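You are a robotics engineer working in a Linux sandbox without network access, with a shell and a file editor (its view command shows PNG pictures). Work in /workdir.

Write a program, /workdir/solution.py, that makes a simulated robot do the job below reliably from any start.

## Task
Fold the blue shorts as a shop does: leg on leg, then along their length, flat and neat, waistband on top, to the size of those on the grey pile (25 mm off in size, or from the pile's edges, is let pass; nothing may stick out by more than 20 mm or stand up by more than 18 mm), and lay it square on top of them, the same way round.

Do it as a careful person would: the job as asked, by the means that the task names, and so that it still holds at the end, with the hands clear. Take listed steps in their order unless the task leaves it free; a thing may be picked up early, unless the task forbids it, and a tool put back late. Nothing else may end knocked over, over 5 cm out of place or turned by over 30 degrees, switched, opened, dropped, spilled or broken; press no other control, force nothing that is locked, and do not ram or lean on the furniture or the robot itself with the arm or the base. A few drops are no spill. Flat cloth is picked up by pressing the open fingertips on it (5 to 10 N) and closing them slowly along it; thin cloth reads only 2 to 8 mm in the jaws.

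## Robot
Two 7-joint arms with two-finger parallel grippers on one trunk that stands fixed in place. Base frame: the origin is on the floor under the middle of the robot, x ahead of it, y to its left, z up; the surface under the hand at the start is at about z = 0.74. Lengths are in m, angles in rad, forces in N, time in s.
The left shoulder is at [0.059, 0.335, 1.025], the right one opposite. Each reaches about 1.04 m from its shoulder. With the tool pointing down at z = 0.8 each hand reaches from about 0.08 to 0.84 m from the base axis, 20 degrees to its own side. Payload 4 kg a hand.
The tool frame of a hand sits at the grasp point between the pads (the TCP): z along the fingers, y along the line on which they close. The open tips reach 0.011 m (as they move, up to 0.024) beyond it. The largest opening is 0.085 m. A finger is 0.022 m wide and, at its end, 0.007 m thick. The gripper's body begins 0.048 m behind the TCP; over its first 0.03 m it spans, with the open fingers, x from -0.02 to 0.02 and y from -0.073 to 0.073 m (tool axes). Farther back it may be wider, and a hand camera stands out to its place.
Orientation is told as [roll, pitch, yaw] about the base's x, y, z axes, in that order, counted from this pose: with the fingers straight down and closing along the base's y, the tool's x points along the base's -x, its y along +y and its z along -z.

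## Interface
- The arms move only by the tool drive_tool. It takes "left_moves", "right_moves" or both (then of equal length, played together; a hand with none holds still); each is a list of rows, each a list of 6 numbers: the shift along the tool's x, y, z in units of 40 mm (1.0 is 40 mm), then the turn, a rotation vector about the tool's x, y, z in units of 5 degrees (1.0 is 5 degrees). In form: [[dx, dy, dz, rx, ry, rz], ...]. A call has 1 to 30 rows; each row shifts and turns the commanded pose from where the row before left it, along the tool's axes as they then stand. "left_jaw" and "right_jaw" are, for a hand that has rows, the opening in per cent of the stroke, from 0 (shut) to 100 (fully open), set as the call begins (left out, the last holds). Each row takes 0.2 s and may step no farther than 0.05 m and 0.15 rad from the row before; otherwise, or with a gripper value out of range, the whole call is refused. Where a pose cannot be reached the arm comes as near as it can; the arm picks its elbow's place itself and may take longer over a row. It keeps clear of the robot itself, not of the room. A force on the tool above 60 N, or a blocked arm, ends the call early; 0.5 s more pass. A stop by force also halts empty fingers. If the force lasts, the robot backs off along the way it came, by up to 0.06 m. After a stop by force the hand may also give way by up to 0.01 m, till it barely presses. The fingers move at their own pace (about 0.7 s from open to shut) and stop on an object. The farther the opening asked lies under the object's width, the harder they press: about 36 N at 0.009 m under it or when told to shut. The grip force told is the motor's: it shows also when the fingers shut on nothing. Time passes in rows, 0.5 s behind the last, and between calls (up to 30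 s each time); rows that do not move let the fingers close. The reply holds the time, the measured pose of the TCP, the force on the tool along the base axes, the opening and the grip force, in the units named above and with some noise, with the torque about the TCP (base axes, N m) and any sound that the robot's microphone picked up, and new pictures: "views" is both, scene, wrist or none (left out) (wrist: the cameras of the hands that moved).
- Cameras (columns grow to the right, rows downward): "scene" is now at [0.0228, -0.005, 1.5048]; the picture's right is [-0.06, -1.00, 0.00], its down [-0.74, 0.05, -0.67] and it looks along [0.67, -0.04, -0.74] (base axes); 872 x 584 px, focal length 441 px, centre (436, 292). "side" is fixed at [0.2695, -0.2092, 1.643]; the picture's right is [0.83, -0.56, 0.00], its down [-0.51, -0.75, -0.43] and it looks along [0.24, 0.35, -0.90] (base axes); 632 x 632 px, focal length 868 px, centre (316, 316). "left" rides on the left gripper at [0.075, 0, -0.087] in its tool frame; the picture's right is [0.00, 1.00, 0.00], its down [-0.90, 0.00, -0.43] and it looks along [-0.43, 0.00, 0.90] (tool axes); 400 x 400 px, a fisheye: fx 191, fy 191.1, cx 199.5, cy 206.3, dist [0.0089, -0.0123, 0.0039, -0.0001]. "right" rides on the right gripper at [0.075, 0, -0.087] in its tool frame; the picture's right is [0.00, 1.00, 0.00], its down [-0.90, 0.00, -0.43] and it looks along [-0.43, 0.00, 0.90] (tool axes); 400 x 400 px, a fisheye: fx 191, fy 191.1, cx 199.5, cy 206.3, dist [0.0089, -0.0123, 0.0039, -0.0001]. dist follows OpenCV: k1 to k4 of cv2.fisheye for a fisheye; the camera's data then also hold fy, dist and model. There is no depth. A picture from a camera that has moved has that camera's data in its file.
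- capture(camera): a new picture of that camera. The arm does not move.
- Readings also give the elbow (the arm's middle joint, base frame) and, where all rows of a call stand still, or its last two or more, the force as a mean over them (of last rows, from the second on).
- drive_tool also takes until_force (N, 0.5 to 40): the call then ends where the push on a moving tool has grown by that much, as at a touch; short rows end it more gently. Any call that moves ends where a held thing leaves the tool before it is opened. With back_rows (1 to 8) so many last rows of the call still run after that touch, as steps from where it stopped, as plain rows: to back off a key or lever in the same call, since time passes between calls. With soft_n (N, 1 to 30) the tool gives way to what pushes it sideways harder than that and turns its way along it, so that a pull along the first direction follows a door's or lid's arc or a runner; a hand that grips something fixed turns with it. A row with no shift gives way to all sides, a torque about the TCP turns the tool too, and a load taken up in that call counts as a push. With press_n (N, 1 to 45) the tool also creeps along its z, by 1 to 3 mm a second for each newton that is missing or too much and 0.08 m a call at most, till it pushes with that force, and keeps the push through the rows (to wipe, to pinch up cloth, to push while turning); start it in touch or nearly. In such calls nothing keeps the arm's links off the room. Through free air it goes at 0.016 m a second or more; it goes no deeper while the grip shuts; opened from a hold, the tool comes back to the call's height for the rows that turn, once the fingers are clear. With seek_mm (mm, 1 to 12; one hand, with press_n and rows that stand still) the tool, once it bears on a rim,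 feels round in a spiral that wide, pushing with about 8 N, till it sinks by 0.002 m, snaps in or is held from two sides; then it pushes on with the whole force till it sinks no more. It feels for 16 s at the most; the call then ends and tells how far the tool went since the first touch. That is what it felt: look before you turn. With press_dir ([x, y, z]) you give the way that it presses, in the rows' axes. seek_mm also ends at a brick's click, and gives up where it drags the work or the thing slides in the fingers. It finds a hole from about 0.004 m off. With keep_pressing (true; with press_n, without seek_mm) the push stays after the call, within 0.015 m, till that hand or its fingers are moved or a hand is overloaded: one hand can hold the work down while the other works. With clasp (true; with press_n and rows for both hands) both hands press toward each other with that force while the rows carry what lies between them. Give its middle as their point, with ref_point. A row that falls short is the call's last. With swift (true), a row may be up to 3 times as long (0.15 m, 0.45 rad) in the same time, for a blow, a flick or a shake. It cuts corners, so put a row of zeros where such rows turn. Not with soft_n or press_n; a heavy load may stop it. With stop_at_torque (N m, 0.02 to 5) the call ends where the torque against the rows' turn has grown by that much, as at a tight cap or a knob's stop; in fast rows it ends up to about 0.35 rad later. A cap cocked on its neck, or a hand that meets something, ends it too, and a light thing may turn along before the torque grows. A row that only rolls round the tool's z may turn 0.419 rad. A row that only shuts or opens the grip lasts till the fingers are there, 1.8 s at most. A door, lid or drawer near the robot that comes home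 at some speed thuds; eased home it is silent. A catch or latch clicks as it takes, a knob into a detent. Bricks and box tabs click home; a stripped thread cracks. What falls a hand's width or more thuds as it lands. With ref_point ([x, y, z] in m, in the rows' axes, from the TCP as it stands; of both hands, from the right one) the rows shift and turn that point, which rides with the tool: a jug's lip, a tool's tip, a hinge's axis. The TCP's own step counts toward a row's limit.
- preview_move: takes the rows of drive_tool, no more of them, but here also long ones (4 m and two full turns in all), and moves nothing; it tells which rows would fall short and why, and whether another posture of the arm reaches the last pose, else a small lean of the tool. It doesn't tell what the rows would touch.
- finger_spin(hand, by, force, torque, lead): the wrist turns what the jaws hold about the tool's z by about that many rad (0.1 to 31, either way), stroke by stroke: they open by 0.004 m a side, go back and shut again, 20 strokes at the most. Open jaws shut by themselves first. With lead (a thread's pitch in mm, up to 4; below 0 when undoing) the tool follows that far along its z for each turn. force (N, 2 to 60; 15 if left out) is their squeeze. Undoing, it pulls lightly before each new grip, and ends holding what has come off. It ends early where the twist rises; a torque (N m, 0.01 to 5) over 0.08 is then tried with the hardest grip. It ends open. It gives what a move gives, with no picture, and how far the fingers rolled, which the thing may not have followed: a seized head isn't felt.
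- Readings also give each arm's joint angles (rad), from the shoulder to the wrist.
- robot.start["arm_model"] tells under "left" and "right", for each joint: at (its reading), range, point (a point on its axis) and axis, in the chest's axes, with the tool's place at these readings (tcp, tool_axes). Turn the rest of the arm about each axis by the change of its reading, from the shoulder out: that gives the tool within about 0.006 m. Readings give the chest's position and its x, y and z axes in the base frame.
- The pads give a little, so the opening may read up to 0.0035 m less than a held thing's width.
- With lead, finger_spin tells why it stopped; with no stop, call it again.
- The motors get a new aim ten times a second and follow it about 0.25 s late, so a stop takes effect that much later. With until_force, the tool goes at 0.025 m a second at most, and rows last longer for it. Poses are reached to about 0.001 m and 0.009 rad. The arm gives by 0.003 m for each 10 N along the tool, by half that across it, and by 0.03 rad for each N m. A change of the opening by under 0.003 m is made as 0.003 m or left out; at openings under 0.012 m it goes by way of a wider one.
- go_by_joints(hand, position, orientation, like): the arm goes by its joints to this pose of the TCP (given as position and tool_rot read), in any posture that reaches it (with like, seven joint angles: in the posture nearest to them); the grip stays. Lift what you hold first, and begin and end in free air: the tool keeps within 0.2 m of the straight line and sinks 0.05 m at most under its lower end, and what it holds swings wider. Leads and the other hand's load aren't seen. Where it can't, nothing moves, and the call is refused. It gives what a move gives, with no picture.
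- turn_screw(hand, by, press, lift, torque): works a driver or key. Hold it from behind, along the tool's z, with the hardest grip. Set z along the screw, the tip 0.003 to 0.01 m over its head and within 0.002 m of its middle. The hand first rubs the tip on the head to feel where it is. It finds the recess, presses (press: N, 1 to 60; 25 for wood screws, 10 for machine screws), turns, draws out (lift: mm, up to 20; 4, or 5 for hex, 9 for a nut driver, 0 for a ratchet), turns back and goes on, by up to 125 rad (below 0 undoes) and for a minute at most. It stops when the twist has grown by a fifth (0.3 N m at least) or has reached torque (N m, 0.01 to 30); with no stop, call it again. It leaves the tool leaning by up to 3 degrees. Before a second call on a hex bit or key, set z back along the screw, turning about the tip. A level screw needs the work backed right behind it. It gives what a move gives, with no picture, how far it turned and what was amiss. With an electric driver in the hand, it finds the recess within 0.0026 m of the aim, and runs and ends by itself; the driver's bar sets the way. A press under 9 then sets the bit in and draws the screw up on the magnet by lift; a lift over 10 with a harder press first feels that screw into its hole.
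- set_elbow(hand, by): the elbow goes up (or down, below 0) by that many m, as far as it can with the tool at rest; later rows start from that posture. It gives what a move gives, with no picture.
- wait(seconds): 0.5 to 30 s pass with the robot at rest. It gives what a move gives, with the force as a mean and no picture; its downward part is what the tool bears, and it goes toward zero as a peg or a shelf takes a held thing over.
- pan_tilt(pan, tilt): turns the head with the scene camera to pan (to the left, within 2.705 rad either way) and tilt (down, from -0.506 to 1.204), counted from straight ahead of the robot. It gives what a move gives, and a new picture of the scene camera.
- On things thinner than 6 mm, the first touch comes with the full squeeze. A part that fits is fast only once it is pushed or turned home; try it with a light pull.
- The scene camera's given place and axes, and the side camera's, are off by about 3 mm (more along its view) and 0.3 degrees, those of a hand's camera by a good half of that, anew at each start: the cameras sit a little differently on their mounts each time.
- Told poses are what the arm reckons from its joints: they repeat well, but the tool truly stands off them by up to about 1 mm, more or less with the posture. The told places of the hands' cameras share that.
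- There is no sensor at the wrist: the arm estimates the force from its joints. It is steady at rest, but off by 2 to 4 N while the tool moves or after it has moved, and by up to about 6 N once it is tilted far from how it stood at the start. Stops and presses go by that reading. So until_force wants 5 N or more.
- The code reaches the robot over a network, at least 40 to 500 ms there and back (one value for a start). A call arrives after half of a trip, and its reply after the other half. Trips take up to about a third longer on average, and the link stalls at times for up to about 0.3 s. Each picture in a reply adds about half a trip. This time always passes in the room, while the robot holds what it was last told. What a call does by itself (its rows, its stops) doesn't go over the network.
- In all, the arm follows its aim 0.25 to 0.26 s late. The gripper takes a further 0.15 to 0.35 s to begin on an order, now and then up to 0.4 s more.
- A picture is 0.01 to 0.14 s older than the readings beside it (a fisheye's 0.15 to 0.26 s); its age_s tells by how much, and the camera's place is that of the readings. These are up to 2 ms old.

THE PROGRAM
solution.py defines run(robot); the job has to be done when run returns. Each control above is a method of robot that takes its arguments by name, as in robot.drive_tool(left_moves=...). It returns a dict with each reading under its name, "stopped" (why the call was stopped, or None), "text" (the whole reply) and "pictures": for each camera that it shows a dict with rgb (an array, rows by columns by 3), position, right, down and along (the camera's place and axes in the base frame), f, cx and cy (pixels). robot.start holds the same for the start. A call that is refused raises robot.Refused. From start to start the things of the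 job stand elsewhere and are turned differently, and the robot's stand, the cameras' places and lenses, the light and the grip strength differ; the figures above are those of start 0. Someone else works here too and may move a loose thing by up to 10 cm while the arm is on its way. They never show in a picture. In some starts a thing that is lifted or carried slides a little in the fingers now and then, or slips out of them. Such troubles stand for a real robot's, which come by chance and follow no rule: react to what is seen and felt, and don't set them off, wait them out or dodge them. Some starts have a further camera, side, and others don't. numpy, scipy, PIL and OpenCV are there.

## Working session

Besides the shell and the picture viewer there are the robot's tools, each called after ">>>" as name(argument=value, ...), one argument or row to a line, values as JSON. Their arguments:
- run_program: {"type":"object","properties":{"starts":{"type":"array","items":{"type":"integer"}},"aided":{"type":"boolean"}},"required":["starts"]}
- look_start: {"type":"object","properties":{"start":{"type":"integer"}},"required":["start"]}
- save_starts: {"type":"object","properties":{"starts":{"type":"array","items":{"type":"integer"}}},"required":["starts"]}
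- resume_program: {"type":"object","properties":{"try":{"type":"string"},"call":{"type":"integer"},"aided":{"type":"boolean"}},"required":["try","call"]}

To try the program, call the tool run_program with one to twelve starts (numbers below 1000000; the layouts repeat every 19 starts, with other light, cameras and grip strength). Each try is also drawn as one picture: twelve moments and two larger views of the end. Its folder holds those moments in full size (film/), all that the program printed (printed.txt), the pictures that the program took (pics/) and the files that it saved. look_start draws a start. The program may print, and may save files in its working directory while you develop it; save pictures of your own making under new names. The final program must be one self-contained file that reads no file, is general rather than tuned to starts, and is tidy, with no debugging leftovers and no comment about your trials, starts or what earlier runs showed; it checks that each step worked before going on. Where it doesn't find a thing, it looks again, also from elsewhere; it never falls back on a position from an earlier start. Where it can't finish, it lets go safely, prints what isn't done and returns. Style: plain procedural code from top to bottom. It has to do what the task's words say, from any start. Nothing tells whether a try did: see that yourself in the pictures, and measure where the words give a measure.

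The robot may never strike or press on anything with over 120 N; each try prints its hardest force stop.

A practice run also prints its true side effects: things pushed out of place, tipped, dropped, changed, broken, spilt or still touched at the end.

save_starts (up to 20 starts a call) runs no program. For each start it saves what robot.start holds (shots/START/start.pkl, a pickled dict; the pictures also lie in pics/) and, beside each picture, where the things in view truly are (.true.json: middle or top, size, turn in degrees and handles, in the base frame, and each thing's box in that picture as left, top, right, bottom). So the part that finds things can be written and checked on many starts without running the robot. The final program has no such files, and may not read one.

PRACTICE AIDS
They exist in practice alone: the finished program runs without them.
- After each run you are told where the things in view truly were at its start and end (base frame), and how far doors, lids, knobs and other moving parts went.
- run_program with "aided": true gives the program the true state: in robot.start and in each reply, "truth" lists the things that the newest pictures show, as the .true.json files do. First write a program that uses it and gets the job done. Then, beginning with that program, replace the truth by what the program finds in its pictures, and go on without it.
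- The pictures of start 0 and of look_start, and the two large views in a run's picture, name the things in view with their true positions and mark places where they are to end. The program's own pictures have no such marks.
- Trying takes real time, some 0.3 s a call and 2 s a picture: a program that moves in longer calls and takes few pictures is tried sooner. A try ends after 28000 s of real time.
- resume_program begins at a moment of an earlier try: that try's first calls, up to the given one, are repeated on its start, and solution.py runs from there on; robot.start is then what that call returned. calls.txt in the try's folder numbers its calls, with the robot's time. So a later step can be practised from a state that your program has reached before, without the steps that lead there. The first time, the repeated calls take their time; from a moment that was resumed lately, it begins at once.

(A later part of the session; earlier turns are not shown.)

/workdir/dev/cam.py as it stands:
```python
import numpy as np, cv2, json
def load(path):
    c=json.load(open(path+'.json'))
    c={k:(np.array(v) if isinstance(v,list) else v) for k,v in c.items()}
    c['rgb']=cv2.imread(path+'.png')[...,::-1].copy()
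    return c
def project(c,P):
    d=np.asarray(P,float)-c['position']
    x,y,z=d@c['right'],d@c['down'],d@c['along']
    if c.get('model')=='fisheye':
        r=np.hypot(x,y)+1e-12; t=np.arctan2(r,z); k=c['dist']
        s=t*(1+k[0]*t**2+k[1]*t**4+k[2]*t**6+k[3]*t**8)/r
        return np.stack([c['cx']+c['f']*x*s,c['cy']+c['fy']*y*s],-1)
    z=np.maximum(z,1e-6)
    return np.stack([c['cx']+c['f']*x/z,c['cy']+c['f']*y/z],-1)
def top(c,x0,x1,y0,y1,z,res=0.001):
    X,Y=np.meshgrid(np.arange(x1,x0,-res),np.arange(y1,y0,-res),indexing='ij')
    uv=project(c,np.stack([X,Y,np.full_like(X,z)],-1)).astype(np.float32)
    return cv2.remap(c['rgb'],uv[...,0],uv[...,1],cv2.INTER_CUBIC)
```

```bash
cd /workdir; cat runs/015_start0/log.txt | cut -c1-260; cat runs/015_start0/calls.txt | cut -c1-200; ls runs/015_start0 runs/015_start0/film runs/015_start0/pics | head -120; cat dev/seq.py; cat dev/stage.py
```

```text
[0|158.8|  12] PIC
[0|158.8|  12]    TRUTH 0.777 0.47 [[0.789, -0.185, 0.755], [0.809, -0.224, 0.742], [0.365, -0.056, 0.76], [0.38, -0.064, 0.758]] [0.391, 0.081, 0.746] [[0.369, 0.09, 0.758], [0.352, -0.071, 0.754], [0.807, -0.236, 0.746], [0.82, 0.037, 0.753]]
[0|158.8|  12] HALF [0.368, 0.093, -0.013] 0.929
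[1|161.8|  19] PIC
[1|161.8|  19]    TRUTH 0.777 0.47 [[0.789, -0.185, 0.755], [0.809, -0.224, 0.742], [0.365, -0.056, 0.76], [0.38, -0.064, 0.758]] [0.391, 0.081, 0.746] [[0.369, 0.09, 0.758], [0.352, -0.071, 0.754], [0.807, -0.236, 0.746], [0.82, 0.037, 0.753]]
[1|161.8|  19]   drive 10 views=wrist left_ja=76 right_j=76 swift=True  ('l', [0.392, 0.076, 0.848, 0.055, -0.551, -1.604], [0.2, -1.1, -1.6], 0.0657, [-0.5, -1.2, 0.3]) ('r', [0.39, -0.069, 0.848, 0.07, 0.55, 1.577], [-0.6, -2.0, 0.3], 0.0652, [-0.3, -0.9, 0.
[1|161.8|  19] edge 0.0 {'left': np.float64(0.0017203734221965575), 'right': np.float64(-0.011947706557375336)}
[2|163.6|  30]   drive 3   ('l', [0.394, 0.076, 0.765, 0.055, -0.551, -1.604], [-1.1, -0.9, -1.8], 0.0657, [-0.1, -0.5, 0.1]) ('r', [0.378, -0.069, 0.765, 0.07, 0.55, 1.577], [-0.7, -1.2, 1.7], 0.0652, [-0.1, -0.6, 1.0])
[3|164.6|  46] PIC
[3|164.6|  46]    TRUTH 0.777 0.47 [[0.789, -0.185, 0.755], [0.809, -0.224, 0.742], [0.366, -0.057, 0.76], [0.379, -0.064, 0.757]] [0.392, 0.082, 0.745] [[0.371, 0.091, 0.757], [0.352, -0.071, 0.754], [0.807, -0.236, 0.746], [0.82, 0.037, 0.753]]
[3|164.6|  46]   drive 2 press_n=6 views=wrist  ('l', [0.394, 0.072, 0.763, 0.058, -0.554, -1.603], [0.4, -0.5, 1.8], 0.0657, [-0.1, -0.5, 0.1]) ('r', [0.375, -0.068, 0.763, 0.064, 0.547, 1.577], [-0.7, -1.6, 0.8], 0.0652, [-0.1, -0.6, 1.0])
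[4|166.3|  73] PIC
[4|166.3|  73]    TRUTH 0.777 0.47 [[0.789, -0.184, 0.755], [0.809, -0.224, 0.742], [0.369, -0.057, 0.763], [0.38, -0.063, 0.76]] [0.394, 0.083, 0.748] [[0.377, 0.092, 0.752], [0.363, -0.071, 0.753], [0.807, -0.236, 0.746], [0.82, 0.038, 0.753]]
[4|166.3|  73]   drive 2 press_n=6 views=wrist left_ja=57 right_j=57  ('l', [0.4, 0.077, 0.766, 0.073, -0.555, -1.609], [-2.7, -1.3, 0.9], 0.0491, [-0.1, -0.5, 0.1]) ('r', [0.384, -0.071, 0.766, 0.088, 0.546, 1.583], [-1.5, -1.0, 2.8], 0.0468, [-0.1, -0.6, 1.0
[5|168.0| 100] PIC
[5|168.0| 100]    TRUTH 0.776 0.46 [[0.79, -0.18, 0.754], [0.809, -0.224, 0.742], [0.374, -0.056, 0.766], [0.382, -0.062, 0.766]] [0.399, 0.08, 0.759] [[0.383, 0.089, 0.754], [0.381, -0.081, 0.754], [0.807, -0.236, 0.747], [0.815, 0.044, 0.755]]
[5|168.0| 100]   drive 2 press_n=6 views=wrist left_ja=38 right_j=38  ('l', [0.401, 0.076, 0.768, 0.099, -0.552, -1.622], [-4.2, 0.2, 8.7], 0.0336, [-0.0, -0.4, 0.2]) ('r', [0.386, -0.07, 0.768, 0.114, 0.558, 1.599], [-3.3, -2.3, 4.1], 0.0323, [-0.1, -0.6, 1.0
[6|169.7| 128] PIC
[6|169.7| 128]    TRUTH 0.781 0.45 [[0.79, -0.18, 0.754], [0.809, -0.224, 0.742], [0.389, -0.057, 0.772], [0.391, -0.06, 0.77]] [0.412, 0.081, 0.768] [[0.402, 0.091, 0.753], [0.392, -0.086, 0.75], [0.807, -0.236, 0.747], [0.815, 0.044, 0.754]]
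[6|169.7| 128]   drive 2 press_n=6 views=wrist left_ja=19 right_j=19  ('l', [0.41, 0.079, 0.768, 0.189, -0.558, -1.649], [-1.0, -2.8, 2.8], 0.0155, [0.1, -0.2, 0.4]) ('r', [0.394, -0.071, 0.768, 0.21, 0.553, 1.612], [-2.4, -0.1, 2.9], 0.016, [-0.0, -0.5, 1.0])
[7|170.9| 145] PIC
[7|170.9| 145]    TRUTH 0.781 0.45 [[0.79, -0.18, 0.754], [0.809, -0.224, 0.742], [0.395, -0.057, 0.772], [0.398, -0.059, 0.77]] [0.413, 0.08, 0.768] [[0.414, 0.094, 0.763], [0.398, -0.092, 0.741], [0.807, -0.236, 0.747], [0.815, 0.044, 0.755]]
[7|170.9| 145]   drive 2 press_n=6 views=wrist left_ja=0 right_j=0  ('l', [0.411, 0.078, 0.768, 0.26, -0.557, -1.667], [-0.6, -1.4, 7.3], 0.0092, [0.3, -0.1, 0.6]) ('r', [0.398, -0.072, 0.768, 0.182, 0.546, 1.619], [-0.1, 0.7, 5.1], 0.0076, [-0.1, -0.5, 1.0])
[7|170.9| 145] depth {'left': np.float64(0.04755986892724121), 'right': np.float64(0.048146166080899104)} {'left': np.float64(0.04928024234943777), 'right': np.float64(0.03619845952352377)}
[8|173.8| 185] PIC
[8|173.8| 185]    TRUTH 0.955 0.36 [[0.717, -0.157, 0.754], [0.739, -0.2, 0.742], [0.408, -0.059, 0.947], [0.41, -0.061, 0.944]] [0.42, 0.081, 0.931] [[0.415, 0.094, 0.905], [0.425, -0.129, 0.869], [0.738, -0.213, 0.748], [0.727, 0.067, 0.755]]
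[8|173.8| 185]   drive 7 views=both  ('l', [0.42, 0.079, 0.936, -0.187, -0.551, -1.527], [0.1, -1.4, -3.1], 0.008, [-0.6, -1.5, 0.5]) ('r', [0.411, -0.073, 0.945, -0.172, 0.556, 1.501], [-0.1, -0.5, -0.9], 0.0071, [-0.5, -1.2, 0.9])
[9|177.7| 232] PIC
[9|177.7| 232]    TRUTH 0.797 0.26 [[0.72, -0.16, 0.755], [0.739, -0.2, 0.742], [0.771, -0.063, 0.79], [0.773, -0.066, 0.785]] [0.764, 0.076, 0.782] [[0.572, 0.085, 0.765], [0.568, -0.193, 0.744], [0.738, -0.213, 0.747], [0.765, 0.09, 0.766]]
[9|177.7| 232]   drive 15 views=both  ('l', [0.764, 0.074, 0.789, 0.082, -0.552, -1.612], [-0.9, -5.5, -0.6], 0.0076, [-0.1, -1.3, 1.2]) ('r', [0.776, -0.077, 0.789, 0.097, 0.55, 1.586], [-2.7, 2.1, 1.4], 0.0071, [-0.1, -0.9, 1.3])
[10|179.4| 245]   drive 1 left_ja=41 right_j=41  ('l', [0.764, 0.074, 0.789, 0.082, -0.552, -1.612], [-0.4, -1.3, -1.8], 0.0349, [-0.1, -1.3, 1.2]) ('r', [0.776, -0.077, 0.789, 0.097, 0.55, 1.586], [-0.8, -0.4, 0.0], 0.0351, [-0.1, -0.9, 1.3])
[11|181.3| 258]   drive 5   ('l', [0.806, 0.095, 0.873, 0.082, -0.552, -1.612], [0.4, -1.8, -0.6], 0.0349, [0.1, -1.3, 1.4]) ('r', [0.817, -0.099, 0.873, 0.097, 0.55, 1.586], [0.0, 0.1, -0.3], 0.0351, [0.1, -0.9, 1.4])
[12|185.3| 261]   drive 9 swift=True  ('l', [0.38, 0.57, 1.08, 0.0, 0.0, 0.0], [-2.2, -0.7, -0.7], 0.0349, [-1.4, -1.2, 0.2])
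[13|187.9| 265] PIC
[13|187.9| 265]    TRUTH 0.785 0.3 [[0.72, -0.16, 0.755], [0.739, -0.2, 0.742], [0.825, -0.069, 0.757], [0.828, -0.063, 0.754]] [0.81, 0.081, 0.75] [[0.819, 0.086, 0.755], [0.572, 0.085, 0.765], [0.568, -0.193, 0.744], [0.738, -0.213, 0.747]]
[13|187.9| 265]   drive 8 views=wrist swift=True  ('r', [0.6, -0.091, 1.054, 0.0, 0.0, 0.424], [0.5, 0.2, -0.3], 0.0351, [0.4, 0.1, 0.0])
[13|187.9| 265] FOLDED [0.695, -0.06, -0.027] 0.805 0.067 [-0.136, -0.141] [0.134, 0.154] [0.154, 0.425] 0.095
[14|190.8| 270] PIC
[14|190.8| 270]    TRUTH 0.785 0.3 [[0.72, -0.16, 0.755], [0.739, -0.2, 0.742], [0.825, -0.069, 0.757], [0.828, -0.063, 0.754]] [0.81, 0.081, 0.75] [[0.819, 0.086, 0.755], [0.572, 0.085, 0.765], [0.568, -0.193, 0.744], [0.738, -0.213, 0.747]]
[14|190.8| 270]   drive 10 views=wrist left_ja=71 right_j=71 swift=True  ('l', [0.581, 0.065, 0.853, 0.14, -0.607, -1.654], [-0.2, -2.2, 0.1], 0.0596, [-0.4, -1.2, 0.8]) ('r', [0.574, -0.157, 0.851, 0.182, 0.146, 1.557], [0.3, -0.1, -0.3], 0.0601, [0.1, -0.2, 
[14|190.8| 270] edge -0.137 {'left': np.float64(-0.12768750357077432), 'right': np.float64(-0.13223474752708816)}
[15|192.3| 276]   drive 3   ('l', [0.59, 0.065, 0.77, 0.14, -0.607, -1.654], [1.2, -1.3, 0.8], 0.0596, [-0.4, -1.1, 0.8]) ('r', [0.579, -0.157, 0.768, 0.182, 0.146, 1.557], [0.1, 0.1, 3.1], 0.0603, [0.1, -0.2, 1.2])
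[16|193.3| 288] PIC
[16|193.3| 288]    TRUTH 0.781 0.3 [[0.721, -0.161, 0.755], [0.739, -0.2, 0.742], [0.825, -0.069, 0.757], [0.828, -0.063, 0.754]] [0.811, 0.081, 0.75] [[0.576, 0.086, 0.763], [0.568, -0.194, 0.743], [0.738, -0.213, 0.747], [0.819, 0.086, 0.755]]
[16|193.3| 288]   drive 2 press_n=6 views=wrist  ('l', [0.591, 0.065, 0.767, 0.137, -0.602, -1.646], [-0.6, 2.3, 6.6], 0.0603, [-0.4, -1.1, 0.8]) ('r', [0.577, -0.159, 0.765, 0.174, 0.146, 1.553], [-0.4, -0.4, 6.5], 0.0603, [0.1, -0.2, 1.2])
[17|195.0| 305] PIC
[17|195.0| 305]    TRUTH 0.781 0.29 [[0.721, -0.16, 0.755], [0.739, -0.2, 0.742], [0.824, -0.068, 0.756], [0.827, -0.062, 0.754]] [0.808, 0.082, 0.75] [[0.817, 0.087, 0.755], [0.574, 0.084, 0.764], [0.57, -0.194, 0.743], [0.738, -0.213, 0.747]]
[17|195.0| 305]   drive 2 press_n=6 views=wrist left_ja=53 right_j=53  ('l', [0.592, 0.064, 0.769, 0.182, -0.614, -1.669], [-2.0, 0.6, 5.1], 0.0435, [-0.4, -1.1, 0.7]) ('r', [0.582, -0.158, 0.768, 0.229, 0.141, 1.558], [-2.3, -1.7, 4.0], 0.0433, [0.2, -0.2, 1.
[18|196.8| 323] PIC
[18|196.8| 323]    TRUTH 0.784 0.29 [[0.722, -0.16, 0.755], [0.74, -0.2, 0.742], [0.824, -0.068, 0.756], [0.827, -0.062, 0.754]] [0.809, 0.082, 0.75] [[0.817, 0.087, 0.755], [0.592, 0.091, 0.77], [0.579, -0.192, 0.741], [0.739, -0.212, 0.747]]
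[18|196.8| 323]   drive 2 press_n=6 views=wrist left_ja=35 right_j=35  ('l', [0.598, 0.066, 0.77, 0.266, -0.622, -1.702], [-3.8, -0.5, 5.3], 0.03, [-0.4, -0.9, 0.7]) ('r', [0.585, -0.158, 0.77, 0.33, 0.149, 1.569], [-2.8, -0.4, 3.0], 0.03, [0.2, -0.1, 1.1])
[19|198.5| 339] PIC
[19|198.5| 339]    TRUTH 0.785 0.28 [[0.725, -0.159, 0.755], [0.744, -0.199, 0.742], [0.822, -0.07, 0.756], [0.826, -0.062, 0.754]] [0.808, 0.082, 0.751] [[0.598, 0.092, 0.77], [0.581, -0.19, 0.744], [0.743, -0.211, 0.747], [0.817, 0.087, 0.755]]
[19|198.5| 339]   drive 2 press_n=6 views=wrist left_ja=18 right_j=18  ('l', [0.6, 0.067, 0.769, 0.382, -0.627, -1.742], [-2.2, -3.8, 2.3], 0.0172, [-0.1, -0.5, 0.6]) ('r', [0.587, -0.157, 0.769, 0.455, 0.145, 1.579], [-1.3, -0.8, -0.2], 0.0155, [0.3, 0.0, 1.1
[20|200.7| 360] PIC
[20|200.7| 360]    TRUTH 0.787 0.27 [[0.726, -0.159, 0.755], [0.745, -0.199, 0.742], [0.82, -0.071, 0.756], [0.824, -0.063, 0.754]] [0.807, 0.081, 0.751] [[0.816, 0.086, 0.756], [0.601, 0.091, 0.773], [0.582, -0.186, 0.745], [0.744, -0.211, 0.747]]
[20|200.7| 360]   drive 2 press_n=6 views=wrist left_ja=0 right_j=0  ('l', [0.601, 0.066, 0.77, 0.378, -0.628, -1.741], [-1.8, 0.2, 6.6], 0.0092, [-0.2, -0.5, 0.6]) ('r', [0.589, -0.156, 0.77, 0.453, 0.141, 1.582], [-0.5, 0.1, 6.6], 0.0084, [0.3, 0.0, 1.1])
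[20|200.7| 360] depth {'left': np.float64(0.03968241965553293), 'right': np.float64(0.03974691475425671)}
[21|204.6| 401] PIC
[21|204.6| 401]    TRUTH 1.085 0.1 [[0.802, -0.161, 0.908], [0.761, -0.203, 0.881], [0.818, -0.072, 0.834], [0.809, -0.058, 0.827]] [0.834, 0.076, 0.86] [[0.759, 0.084, 1.07], [0.74, -0.187, 0.885], [0.774, -0.206, 0.881], [0.855, 0.075, 0.858]]
[21|204.6| 401]   drive 11 views=both  ('l', [0.768, 0.063, 1.075, 0.289, -0.619, -1.708], [1.2, -4.2, -2.7], 0.0084, [-0.1, -1.3, 1.2]) ('r', [0.76, -0.163, 1.075, 0.351, 0.143, 1.57], [0.0, 2.0, -0.5], 0.0076, [0.1, -0.3, 1.3])
[22|208.4| 439] PIC
[22|208.4| 439]    TRUTH 1.082 0.1 [[0.705, -0.58, 0.909], [0.665, -0.623, 0.88], [0.72, -0.488, 0.837], [0.707, -0.474, 0.829]] [0.757, -0.352, 0.869] [[0.675, -0.339, 1.061], [0.644, -0.608, 0.883], [0.678, -0.626, 0.88], [0.775, -0.359, 0.866]]
[22|208.4| 439]   drive 14 views=both  ('l', [0.681, -0.36, 1.072, 0.689, -0.769, -1.99], [0.4, -3.7, -4.6], 0.0084, [0.6, -0.8, 0.7]) ('r', [0.664, -0.586, 1.075, 0.265, 0.12, 1.468], [1.0, 2.3, -1.7], 0.0076, [-0.6, -0.3, 1.9])
[23|213.4| 540] PIC
[23|213.4| 540]    TRUTH 0.82 0.28 [[0.528, -0.568, 0.791], [0.532, -0.613, 0.788], [0.613, -0.489, 0.789], [0.618, -0.472, 0.786]] [0.612, -0.329, 0.786] [[0.391, -0.304, 0.802], [0.36, -0.576, 0.808], [0.532, -0.613, 0.788], [0.621, -0.324, 0.787]]
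[23|213.4| 540]   drive 14 views=both  ('l', [0.398, -0.326, 0.811, 0.567, -0.728, -1.935], [1.1, -3.5, -0.7], 0.0084, [1.7, 0.8, -0.1]) ('r', [0.371, -0.551, 0.812, 0.613, 0.139, 1.511], [1.8, 0.3, -0.2], 0.0076, [-1.7, -0.9, 2.7])
[24|215.8| 586] PIC
[24|215.8| 586]    TRUTH 0.817 0.29 [[0.528, -0.568, 0.79], [0.532, -0.615, 0.786], [0.614, -0.489, 0.789], [0.619, -0.472, 0.786]] [0.612, -0.328, 0.784] [[0.393, -0.301, 0.804], [0.353, -0.576, 0.806], [0.532, -0.615, 0.786], [0.621, -0.323, 0.785]]
[24|215.8| 586]   drive 1 views=wrist left_ja=35 right_j=35  ('l', [0.398, -0.326, 0.811, 0.567, -0.728, -1.935], [-0.5, -2.7, -2.0], 0.0304, [1.7, 0.8, -0.1]) ('r', [0.371, -0.551, 0.812, 0.613, 0.139, 1.511], [0.3, -0.7, -2.5], 0.0295, [-1.7, -0.9, 2.7])
[25|220.2| 642] PIC
[25|220.2| 642]    TRUTH 0.81 0.3 [[0.528, -0.568, 0.79], [0.532, -0.615, 0.786], [0.614, -0.489, 0.789], [0.618, -0.472, 0.786]] [0.612, -0.329, 0.785] [[0.387, -0.298, 0.787], [0.347, -0.576, 0.789], [0.532, -0.615, 0.786], [0.621, -0.323, 0.786]]
[25|220.2| 642]   drive 5 views=wrist  ('l', [0.329, -0.317, 0.891, 0.567, -0.728, -1.935], [-0.3, -2.4, -0.1], 0.0304, [1.6, 0.5, 0.8]) ('r', [0.302, -0.542, 0.892, 0.613, 0.139, 1.511], [-2.2, -0.7, -2.3], 0.0295, [-2.2, -1.2, 2.6])
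[26|224.3| 647]   drive 11 swift=True  ('l', [0.38, 0.57, 1.08, 0.0, 0.0, 0.0], [-1.2, -0.6, 0.0], 0.0304, [-0.1, 0.8, 0.8])
[27|228.8| 654] PIC
[27|228.8| 654]    TRUTH 0.81 0.3 [[0.528, -0.568, 0.79], [0.532, -0.615, 0.786], [0.614, -0.489, 0.789], [0.618, -0.472, 0.786]] [0.612, -0.329, 0.785] [[0.387, -0.298, 0.787], [0.347, -0.576, 0.789], [0.532, -0.615, 0.786], [0.621, -0.323, 0.786]]
[27|228.8| 654]   drive 11 views=wrist swift=True  ('r', [0.413, -0.445, 1.054, 0.0, 0.0, -0.302], [-0.5, -1.3, 0.2], 0.0295, [-0.6, -0.4, -0.1])
[27|228.8| 654] FOLDED [0.49, -0.459, -0.111] 0.916 0.068 [-0.133, -0.148] [0.131, 0.152] [-0.0, 0.004] 0.011
[28|231.0| 656]   drive 2 swift=True  ('l', [0.38, 0.57, 1.08, 0.0, 0.0, 0.0], [-2.1, 1.3, -2.2], 0.0304, [-0.1, 0.8, 0.8]) ('r', [0.38, -0.57, 1.08, 0.0, 0.0, 0.0], [0.0, -1.1, 0.0], 0.0295, [-1.2, -0.7, 0.4])
[29|237.1| 663] posture left [0.379, 0.57, 1.08, -0.002, -0.002, -0.002] [-1.456, 0.468, -1.264, 1.478, 0.443, 1.522, 0.202]
[30|237.1| 665] PIC
[30|237.1| 665]    TRUTH 0.81 0.3 [[0.528, -0.568, 0.79], [0.532, -0.615, 0.786], [0.614, -0.489, 0.789], [0.618, -0.472, 0.786]] [0.612, -0.329, 0.785] [[0.387, -0.298, 0.787], [0.347, -0.576, 0.789], [0.532, -0.615, 0.786], [0.621, -0.323, 0.786]]
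1 7.7 s go_by_joints
2 15.0 s go_by_joints
3 16.5 s pan_tilt
4 18.1 s pan_tilt
5 19.2 s drive_tool
6 22.8 s drive_tool
7 24.1 s drive_tool
8 25.1 s drive_tool
9 30.8 s drive_tool
10 34.2 s drive_tool
11 37.6 s drive_tool
12 37.7 s capture
13 39.5 s drive_tool
14 40.6 s drive_tool
15 43.1 s drive_tool
16 44.5 s drive_tool
17 46.0 s drive_tool
18 48.5 s drive_tool
19 53.5 s drive_tool
20 58.8 s drive_tool
21 58.9 s capture
22 60.5 s drive_tool
23 61.5 s drive_tool
24 64.3 s drive_tool
25 65.7 s drive_tool
26 66.7 s drive_tool
27 69.0 s drive_tool
28 73.4 s drive_tool
29 79.6 s drive_tool
30 79.7 s capture
31 82.3 s drive_tool
32 83.7 s drive_tool
33 84.7 s drive_tool
34 90.3 s drive_tool
35 93.8 s drive_tool
36 95.0 s drive_tool
37 99.1 s drive_tool
38 100.5 s drive_tool
39 101.5 s drive_tool
40 104.7 s drive_tool
41 108.5 s drive_tool
42 110.0 s drive_tool
43 111.1 s drive_tool
44 113.9 s drive_tool
45 117.5 s drive_tool
46 118.7 s drive_tool
47 118.9 s capture
48 123.4 s drive_tool
49 126.1 s drive_tool
50 127.2 s drive_tool
51 130.7 s drive_tool
52 133.9 s drive_tool
53 138.3 s drive_tool
54 139.9 s drive_tool
55 140.9 s drive_tool
56 146.6 s drive_tool
57 152.0 s drive_tool
58 153.5 s drive_tool
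59 154.7 s drive_tool
60 158.8 s drive_tool
61 161.8 s drive_tool
62 163.6 s drive_tool
63 164.6 s drive_tool
64 166.3 s drive_tool
65 168.0 s drive_tool
66 169.7 s drive_tool
67 170.9 s drive_tool
68 173.8 s drive_tool
69 177.7 s drive_tool
70 179.4 s drive_tool
71 181.3 s drive_tool
72 185.3 s drive_tool
73 187.9 s drive_tool
74 190.8 s drive_tool
75 192.3 s drive_tool
76 193.3 s drive_tool
77 195.0 s drive_tool
78 196.8 s drive_tool
79 198.5 s drive_tool
80 200.7 s drive_tool
81 204.6 s drive_tool
82 208.4 s drive_tool
83 213.4 s drive_tool
84 215.8 s drive_tool
85 220.2 s drive_tool
86 224.3 s drive_tool
87 228.8 s drive_tool
88 231.0 s drive_tool
89 237.1 s go_by_joints
90 237.2 s capture
runs/015_start0:
calls.txt
film
film.png
log.txt
pics
printed.txt
solution.py

runs/015_start0/film:
00_155s.png
01_159s.png
02_168s.png
03_174s.png
04_178s.png
05_188s.png
06_205s.png
07_208s.png
08_213s.png
09_229s.png
10_237s.png
11_237s.png

runs/015_start0/pics:
084_scene.json
084_scene.png
085_left.json
085_left.png
085_right.json
085_right.png
087_left.json
087_left.png
087_right.json
087_right.png
088_left.json
088_left.png
088_right.json
088_right.png
089_left.json
089_left.png
089_right.json
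089_right.png
091_left.json
091_left.png
091_right.json
091_right.png
092_left.json
092_left.png
092_right.json
092_right.png
093_left.json
093_left.png
093_right.json
093_right.png
093_scene.json
093_scene.png
094_left.json
094_left.png
094_right.json
094_right.png
094_scene.json
094_scene.png
098_right.json
098_right.png
100_left.json
100_left.png
100_right.json
100_right.png
102_left.json
102_left.png
102_right.json
102_right.png
103_left.json
103_left.png
103_right.json
103_right.png
104_left.json
104_left.png
104_right.json
104_right.png
105_left.json
105_left.png
105_right.json
105_right.png
107_left.json
107_left.png
107_right.json
107_right.png
108_left.json
108_left.png
108_right.json
108_right.png
108_scene.json
108_scene.png
109_left.json
109_left.png
109_right.json
109_right.png
109_scene.json
109_scene.png
110_left.json
110_left.png
110_right.json
110_right.png
110_scene.json
110_scene.png
111_left.json
111_left.png
111_right.json
111_right.png
112_left.json
112_left.png
112_right.json
112_right.png
114_right.json
114_right.png
118_scene.json
118_scene.png
"""seq.py RUNDIR [cams] [first] [last]: all pictures of a try in order"""
import sys, glob, os, re, cv2, numpy as np
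sys.path.insert(0, '/workdir/dev')
from stage import tile, events
d = 'runs/' + sys.argv[1]
cams = sys.argv[2].split(',') if len(sys.argv) > 2 else ['left', 'right', 'scene', 'side']
lo, hi = (int(sys.argv[3]), int(sys.argv[4])) if len(sys.argv) > 4 else (1, 9999)
L, ev = events(d); px = int(os.environ.get('PX', 400)); ims = []
for n in sorted(ev):
    for c in cams:
        f = '%s/pics/%03d_%s.png' % (d, ev[n], c)
        if lo <= n <= hi and os.path.exists(f):
            im = cv2.imread(f)
            if c in ('left', 'right') and os.environ.get('ZOOM'):
                k = int(os.environ['ZOOM']); im = im[240 - k:240 + k, 200 - k:200 + k]
            if c == 'scene':
                g = im.astype(float); m = (g[..., 0] - g[..., 2]) / (g[..., 0] + g[..., 2] + 12) > 0.13
                i, j = [int(np.median(v)) for v in np.nonzero(m)] if m.any() else (292, 436)
                k = int(os.environ.get('SC', 170)); i, j = np.clip(i, k, 584 - k), np.clip(j, k, 872 - k); im = im[i - k:i + k, j - k:j + k]
            im = cv2.resize(im, (px, px), interpolation=cv2.INTER_CUBIC)
            im = np.clip(im * (150. / max(90, np.percentile(im, 80))) ** 0.7, 0, 255).astype(np.uint8) if np.percentile(im, 80) < 150 else im
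            cv2.putText(im, '#%d %s' % (n, c), (4, 18), 0, 0.6, (0, 0, 255), 2); ims.append(im)
cv2.imwrite(os.environ.get('OUT', 'dev/v.png'), tile(ims, int(os.environ.get('COLS', 4))))
"""stage.py RUN TAG [cam] [offset] [starts]: montage of the picture taken at each log line holding TAG"""
import sys, glob, re, os, numpy as np, cv2
sys.path.insert(0, '/workdir/dev')
from cam import *
def events(d):
    groups = sorted({int(os.path.basename(f).split('_')[0]) for f in glob.glob(d + '/pics/*.png') if re.match(r'\d+_', os.path.basename(f))})
    L = open(d + '/log.txt').read().split('\n')
    if any('PIC' in l for l in L):
        calls = [int(l[1:].split('|')[0]) for l in L if ' PIC' in l]
        return L, dict(zip(calls, groups[len(groups) - len(calls):]))
    calls = sorted({int(l[1:].split('|')[0]) for l in L if 'views=' in l or 'TRUTH' in l})
    return L, dict(zip(calls[::-1], groups[::-1]))
def tile(ims, cols):
    while len(ims) % cols: ims.append(np.zeros_like(ims[0]))
    return np.vstack([np.hstack(ims[i:i + cols]) for i in range(0, len(ims), cols)])
if __name__ == '__main__':
    run, tag = sys.argv[1:3]
    cam = sys.argv[3] if len(sys.argv) > 3 else 'scene'
    off = int(sys.argv[4]) if len(sys.argv) > 4 else 0
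    dirs = ['runs/%s_start%s' % (run, s) for s in sys.argv[5].split(',')] if len(sys.argv) > 5 else sorted(glob.glob('runs/%s_start*' % run), key=lambda d: int(d.split('start')[1]))
    half = float(os.environ.get('HALF', 0.37)); px = int(os.environ.get('PX', 440)); ims = []
    for d in dirs:
        if not os.path.exists(d + '/log.txt'): continue
        L, ev = events(d)
        for l in L:
            if re.search(tag, l):
                n = int(l[1:].split('|')[0])
                cs = [k for k in sorted(ev) if os.path.exists('%s/pics/%03d_%s.png' % (d, ev[k], cam))]
                before = [k for k in cs if k <= n]
                i = len(before) - 1 + off
                if not 0 <= i < len(cs): continue
                c = load('%s/pics/%03d_%s' % (d, ev[cs[i]], cam))
                if os.environ.get('RAW'):
                    im = cv2.resize(c['rgb'], (px, px * c['rgb'].shape[0] // c['rgb'].shape[1]), interpolation=cv2.INTER_CUBIC)
                else:
                    t = top(c, 0.1, 1.2, -1.1, 0.9, 0.745, 0.01).astype(float)
                    m = ((t[..., 2] - t[..., 0]) / (t[..., 2] + t[..., 0] + 12) > 0.13) & (t[..., 2] > t[..., 1])
                    ii, jj = np.nonzero(m)
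                    x, y = (1.2 - 0.01 * np.median(ii), 0.9 - 0.01 * np.median(jj)) if len(ii) else (0.6, 0)
                    im = cv2.resize(top(c, x - half, x + half, y - half, y + half, float(os.environ.get('Z', 0.745)), 2 * half / px), (px, px))
                    im = np.clip(im.astype(float) * float(os.environ.get('GAIN', 1.25)), 0, 255).astype(np.uint8)
                im = np.ascontiguousarray(im)
                cv2.putText(im, '%s #%d' % (d.split('start')[1], cs[i]), (4, 18), 0, 0.6, (255, 0, 0), 2)
                ims.append(im)
    cv2.imwrite(os.environ.get('OUT', 'dev/v.png'), tile(ims, int(os.environ.get('COLS', 4)))[..., ::-1])
```

```bash
cd /workdir; cat dev/fake.py; cat dev/t_x.py; cat dev/t_dry.py; cat dev/dry.py; cat dev/clear.py; cat shots/0/*.true.json shots/0/pics/*scene.true.json 2>/dev/null | head -120
```

```text
"""Kinematic stand-in for the robot, to catch Python errors and unreachable poses offline."""
import sys, os, pickle, importlib.util, json
import numpy as np, cv2
from scipy.spatial.transform import Rotation as Rot
def loadsol():
    spec = importlib.util.spec_from_file_location('solution', '/workdir/solution.py'); m = importlib.util.module_from_spec(spec); spec.loader.exec_module(m); return m
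class Fake:
    class Refused(Exception): pass
    def __init__(s, start, pile):
        s.start = pickle.load(open('/workdir/shots/%d/start.pkl' % start, 'rb'))
        s.p = {h: np.array(s.start[h + '_position']) for h in ('left', 'right')}
        s.R = {h: Rot.from_euler('xyz', s.start[h + '_tool_rot']).as_matrix() @ np.diag([-1., 1, -1]) for h in s.p}
        s.w = {h: 0.085 for h in s.p}; s.t = 0; s.pile = pile
    def reply(s):
        r = dict(t=s.t, stopped=None, text='', pictures=dict(s.start['pictures']), truth=[s.pile])
        for h in s.p:
            r[h + '_position'] = s.p[h].tolist(); r[h + '_tool_rot'] = Rot.from_matrix(s.R[h] @ np.diag([-1., 1, -1])).as_euler('xyz').tolist()
            r[h + '_force'] = [0, 0, 0]; r[h + '_gripper_width'] = s.w[h]; r[h + '_joint angles'] = [-1.25, 0.62, -1.3, 1.4, 0.6, 1.6, 0.]
        return r
    def drive_tool(s, swift=False, **kw):
        n = set(); track = {h: [(s.p[h], s.R[h])] for h in s.p}
        for h in s.p:
            rows = kw.get(h + '_moves')
            if rows is None:
                assert h + '_jaw' not in kw; continue
            n.add(len(rows)); assert 1 <= len(rows) <= 30
            for r in rows:
                d, a = np.array(r[:3]) * 0.04, np.radians(5) * np.array(r[3:])
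                k = 3 if swift else 1
                assert np.linalg.norm(d) <= 0.05 * k and np.linalg.norm(a) <= 0.15 * k, (d, a, swift)
                s.p[h] = s.p[h] + s.R[h] @ d; s.R[h] = s.R[h] @ Rot.from_rotvec(a).as_matrix(); track[h].append((s.p[h], s.R[h]))
            if h + '_jaw' in kw: s.w[h] = max(0.004, kw[h + '_jaw'] * 0.00085)
        assert len(n) == 1
        from clear import clearance
        at = lambda h, i: track[h][min(i, len(track[h]) - 1)]
        c = min(clearance({h: at(h, i)[0] for h in s.p}, {h: at(h, i)[1] for h in s.p}) for i in range(max(n) + 1))
        if c < 0.165: open('log.txt', 'a').write('   CLOSE %.3f %s\n' % (c, {h[0]: np.round(s.p[h], 2).tolist() for h in s.p}))
        s.t += 0.2 * n.pop() + 0.8
        return s.reply()
    def go_by_joints(s, hand, position, orientation, like):
        s.p[hand] = np.array(position); s.R[hand] = Rot.from_euler('xyz', orientation).as_matrix() @ np.diag([-1., 1, -1]); s.t += 2
        return s.reply()
    def pan_tilt(s, pan, tilt): s.t += 1; return s.reply()
    def capture(s, camera): s.t += 0.3; return s.reply()
def polymask(m, P):
    im = np.zeros(m.GX.shape, np.uint8)
    cv2.fillPoly(im, [np.round(np.stack([(m.GY[0, 0] - P[:, 1]) / m.RES, (m.GX[0, 0] - P[:, 0]) / m.RES], -1)).astype(np.int32)], 1)
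    return im > 0
import sys, os; sys.path.insert(0,'/workdir/dev')
from fake import *
from cam import load
os.makedirs('/tmp/fake/x_start0', exist_ok=True); os.chdir('/tmp/fake/x_start0')
if os.path.exists('log.txt'): os.remove('log.txt')
m=loadsol(); m.RES=m.CELL
rb=Fake(0,dict(name='folded grey shorts', centre=[.49,-.463,.764], yaw=-97))
for h in rb.p:
    rb.p[h]=m.resting(h)[:3]; rb.R[h]=m.DOWN
rb.start=rb.reply()
M={'m':polymask(m,m.placed(m.HALF,np.array([.36,.09,0])))}
m.shorts_mask=lambda c,z=0: M['m']
f=m.fold_length
def g(r,p,*a):
    p=f(r,p,*a); M['m']=polymask(m,m.placed(m.FOLDED,p)); return p
m.fold_length=g
try: m.run(rb)
finally: print('\n'.join(l[:230] for l in open('log.txt').read().split('\n') if 'PIC' not in l))
import sys, os; sys.path.insert(0, '/workdir/dev')
from fake import *
from multiprocessing import Pool
piles = {0:(.49,-.463,-97),1:(.601,-.548,-71),2:(.115,-.87,-135),3:(.586,-.747,-105),4:(.409,-.483,-91),5:(.597,-.554,-82),6:(.504,-.535,-70),7:(.455,-.498,-98),8:(.564,-.405,-100),9:(.588,-.185,-79),10:(.711,-.601,-96),11:(.648,-.611,-98),12:(.638,-.619,-107),13:(.643,-.095,-84),14:(.689,-.47,-66),15:(.646,-.5,-66),16:(.646,-.542,-101),17:(.475,-.107,-112),18:(.618,-.442,-90)}
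def one(s):
    m = loadsol()
    d = '/tmp/fake/x_start%d' % s; os.makedirs(d, exist_ok=True); os.chdir(d)
    if os.path.exists('log.txt'): os.remove('log.txt')
    x, y, a = piles[s]
    rb = Fake(s, dict(name='folded grey shorts', centre=[x, y, .764], yaw=a))
    m.find_pile = lambda c: np.array([x, y, np.radians(a + 90)])
    try: m.run(rb)
    except Exception as e:
        import traceback; return '%d CRASH %s' % (s, traceback.format_exc()[-700:])
    L = open('log.txt').read().split('\n')
    return '%d t=%.0f calls %d\n' % (s, rb.t, m.STATE['n']) + '\n'.join('    ' + l[:170] for l in L if any(k in l for k in ('NO P', 'LOST', 'END', 'GOAL', 'CLOSE')))
if __name__ == '__main__':
    for r in Pool(6).map(one, [int(a) for a in sys.argv[1:]] or range(19)): print(r)

# ---- dry run: the arms go through the motions above the cloth, with made-up masks
def polymask(P):
    im = np.zeros(GX.shape, np.uint8)
    cv2.fillPoly(im, [np.round(np.stack([(GY[0, 0] - P[:, 1]) / CELL, (GX[0, 0] - P[:, 0]) / CELL], -1)).astype(np.int32)], 1)
    return im > 0
DRY = {'mask': None}
_mask, _drive, _hang, _letgo, _legs, _pile, _pull = shorts_mask, drive, hang_and_lay, let_go, fold_legs, fold_onto_pile, pull_square
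shorts_mask = lambda c, z=0.746: _mask(robot_start['pictures']['scene'], 0.76) if DRY['mask'] is None else DRY['mask']
is_empty = lambda h: False
tension = lambda: 0
REAL = {}
def drive(robot, poses, **options):
    options.pop('press_n', None)
    if options.get('views') in ('both',) : options.pop('views')
    lift = lambda q: np.array([q[0], q[1], max(q[2], FLOOR), *q[3:]])
    for h in poses:
        if np.linalg.norm(lift(AIM[h]) - AIM[h]) > 0: AIM[h] = lift(AIM[h])
    r = _drive(robot, {h: [lift(q) for q in qs] for h, qs in poses.items()}, **options)
    if STATE['short']: say('SHORT', *[(h, np.round(qs[-1], 3).tolist()) for h, qs in poses.items()])
    for h, qs in poses.items():
        if not STATE['short'] and not r['stopped']: AIM[h] = qs[-1].copy()
    return r
def hang_and_lay(robot, ends, trail, length, *a, **k):
    _hang(robot, ends, trail, length, *a, **k)
    mid = np.mean([tip(h)[:2] for h in ends], 0)
    if len(ends) == 1:
        q = mid + heading(trail) * (0.58 if DRY.get('twice') else 0.45); e = np.array([.05, 0]); DRY['twice'] = True
        DRY['mask'] = polymask(np.array([mid, (mid + q) / 2 + e, q, (mid + q) / 2 - e]))
    else:
        DRY['mask'] = polymask(placed(FLAT, np.array([*(mid + on_table(0.39 if np.cos(trail - ROOM['turn']) > 0 else 0.02, 0)), ROOM['turn']])))
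def fold_legs(robot, mask, pose):
    _legs(robot, mask, pose); DRY['mask'] = polymask(placed(HALF, pose))
def fold_onto_pile(robot, pose):
    goal, offset = _pile(robot, pose); DRY['mask'] = polymask(placed(FOLDED, goal)); return goal, offset
def pull_square(*a):
    _pull(*a); DRY['mask'] = polymask(placed(FOLDED, ROOM['pile']))
_run = run
def run(robot):
    global robot_start
    robot_start = robot.start
    _run(robot)
"""rough arm-to-arm clearance from tool poses"""
import numpy as np
SH = {'left': np.array([0.059, 0.335, 1.025]), 'right': np.array([0.059, -0.335, 1.025])}
def links(h, p, R, up=0.8):
    z = R[:, 2]; w = p - 0.31 * z; g = np.linalg.norm(w - SH[h]); al = (w - SH[h]) / g; sd = 1 if h == 'left' else -1
    out = np.cross([0, 0, sd], al); out /= np.linalg.norm(out)
    b = np.arccos(np.clip((0.3143 ** 2 + g ** 2 - 0.4208 ** 2) / (2 * 0.3143 * g), -1, 1))
    f = al * np.cos(b) - (up * sd * np.cross(al, out) + np.sqrt(1 - up * up) * out) * np.sin(b)
    e = w - 0.3143 * f; t = np.linspace(0, 1, 12)[:, None]
    P = np.vstack([SH[h] + (e - SH[h]) * t, e + (w - e) * t, w + (p - 0.07 * z - w) * t, [p - 0.1 * z + 0.06 * R[:, 0]]])
    return P
def clearance(p, R):
    best = 9
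    for up in (0.7, 0.9):
        A, B = (links(h, p[h], R[h], up) for h in ('left', 'right'))
        best = min(best, np.linalg.norm(A[:, None] - B[None], axis=2).min())
    return best
if __name__ == '__main__':
    import sys; sys.path.insert(0, '/workdir/dev')
    from fake import loadsol
    m = loadsol()
    for l, r in [([0.784, 0.244, 0.875, 0.119, -0.015, -0.009], [0.434, 0.339, 0.871, 0.301, 0.228, 0.599]), ([0.78, 0.244, 0.875, 0.119, -0.015, -0.009], [0.421, 0.33, 0.926, 0.302, 0.23, 0.598])]:
        q = {'left': np.array(l), 'right': np.array(r)}
        print(clearance({h: q[h][:3] for h in q}, {h: m.frame(q[h]) for h in q}))
{"time_s": 0.0, "things": [{"name": "blue shorts", "centre": [0.492, -0.053, 0.769], "corners": [[0.444, 0.074, 0.741], [0.361, -0.104, 0.741], [0.516, -0.177, 0.752], [0.615, 0.041, 0.742]], "top_z": 0.829, "own_corners": [[0.429, 0.019, 0.748], [0.402, -0.095, 0.741], [0.562, -0.084, 0.742], [0.478, 0.045, 0.745]], "lies_open": 0.2, "neck": [0.581, 0.02, 0.742], "box": [377, 313, 504, 434]}, {"name": "folded grey shorts", "centre": [0.49, -0.463, 0.764], "size": [0.317, 0.278, 0.016], "yaw": -97.0, "tilt": 0, "foot_top_z": [0.756, 0.772], "box": [558, 302, 733, 426]}, {"name": "folded grey shorts", "centre": [0.483, -0.467, 0.748], "size": [0.317, 0.278, 0.016], "yaw": -100.0, "tilt": 0, "foot_top_z": [0.737, 0.758], "box": [568, 311, 728, 429]}]}
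```

```bash
cd /workdir; python3 -c "
from PIL import Image
for f in ['runs/015_start0/film.png','runs/015_start0/film/11_237s.png','runs/015_start0/pics/118_scene.png']: print(Image.open(f).size)
"
```

```text
(1280, 1000)
(640, 400)
(872, 584)
```

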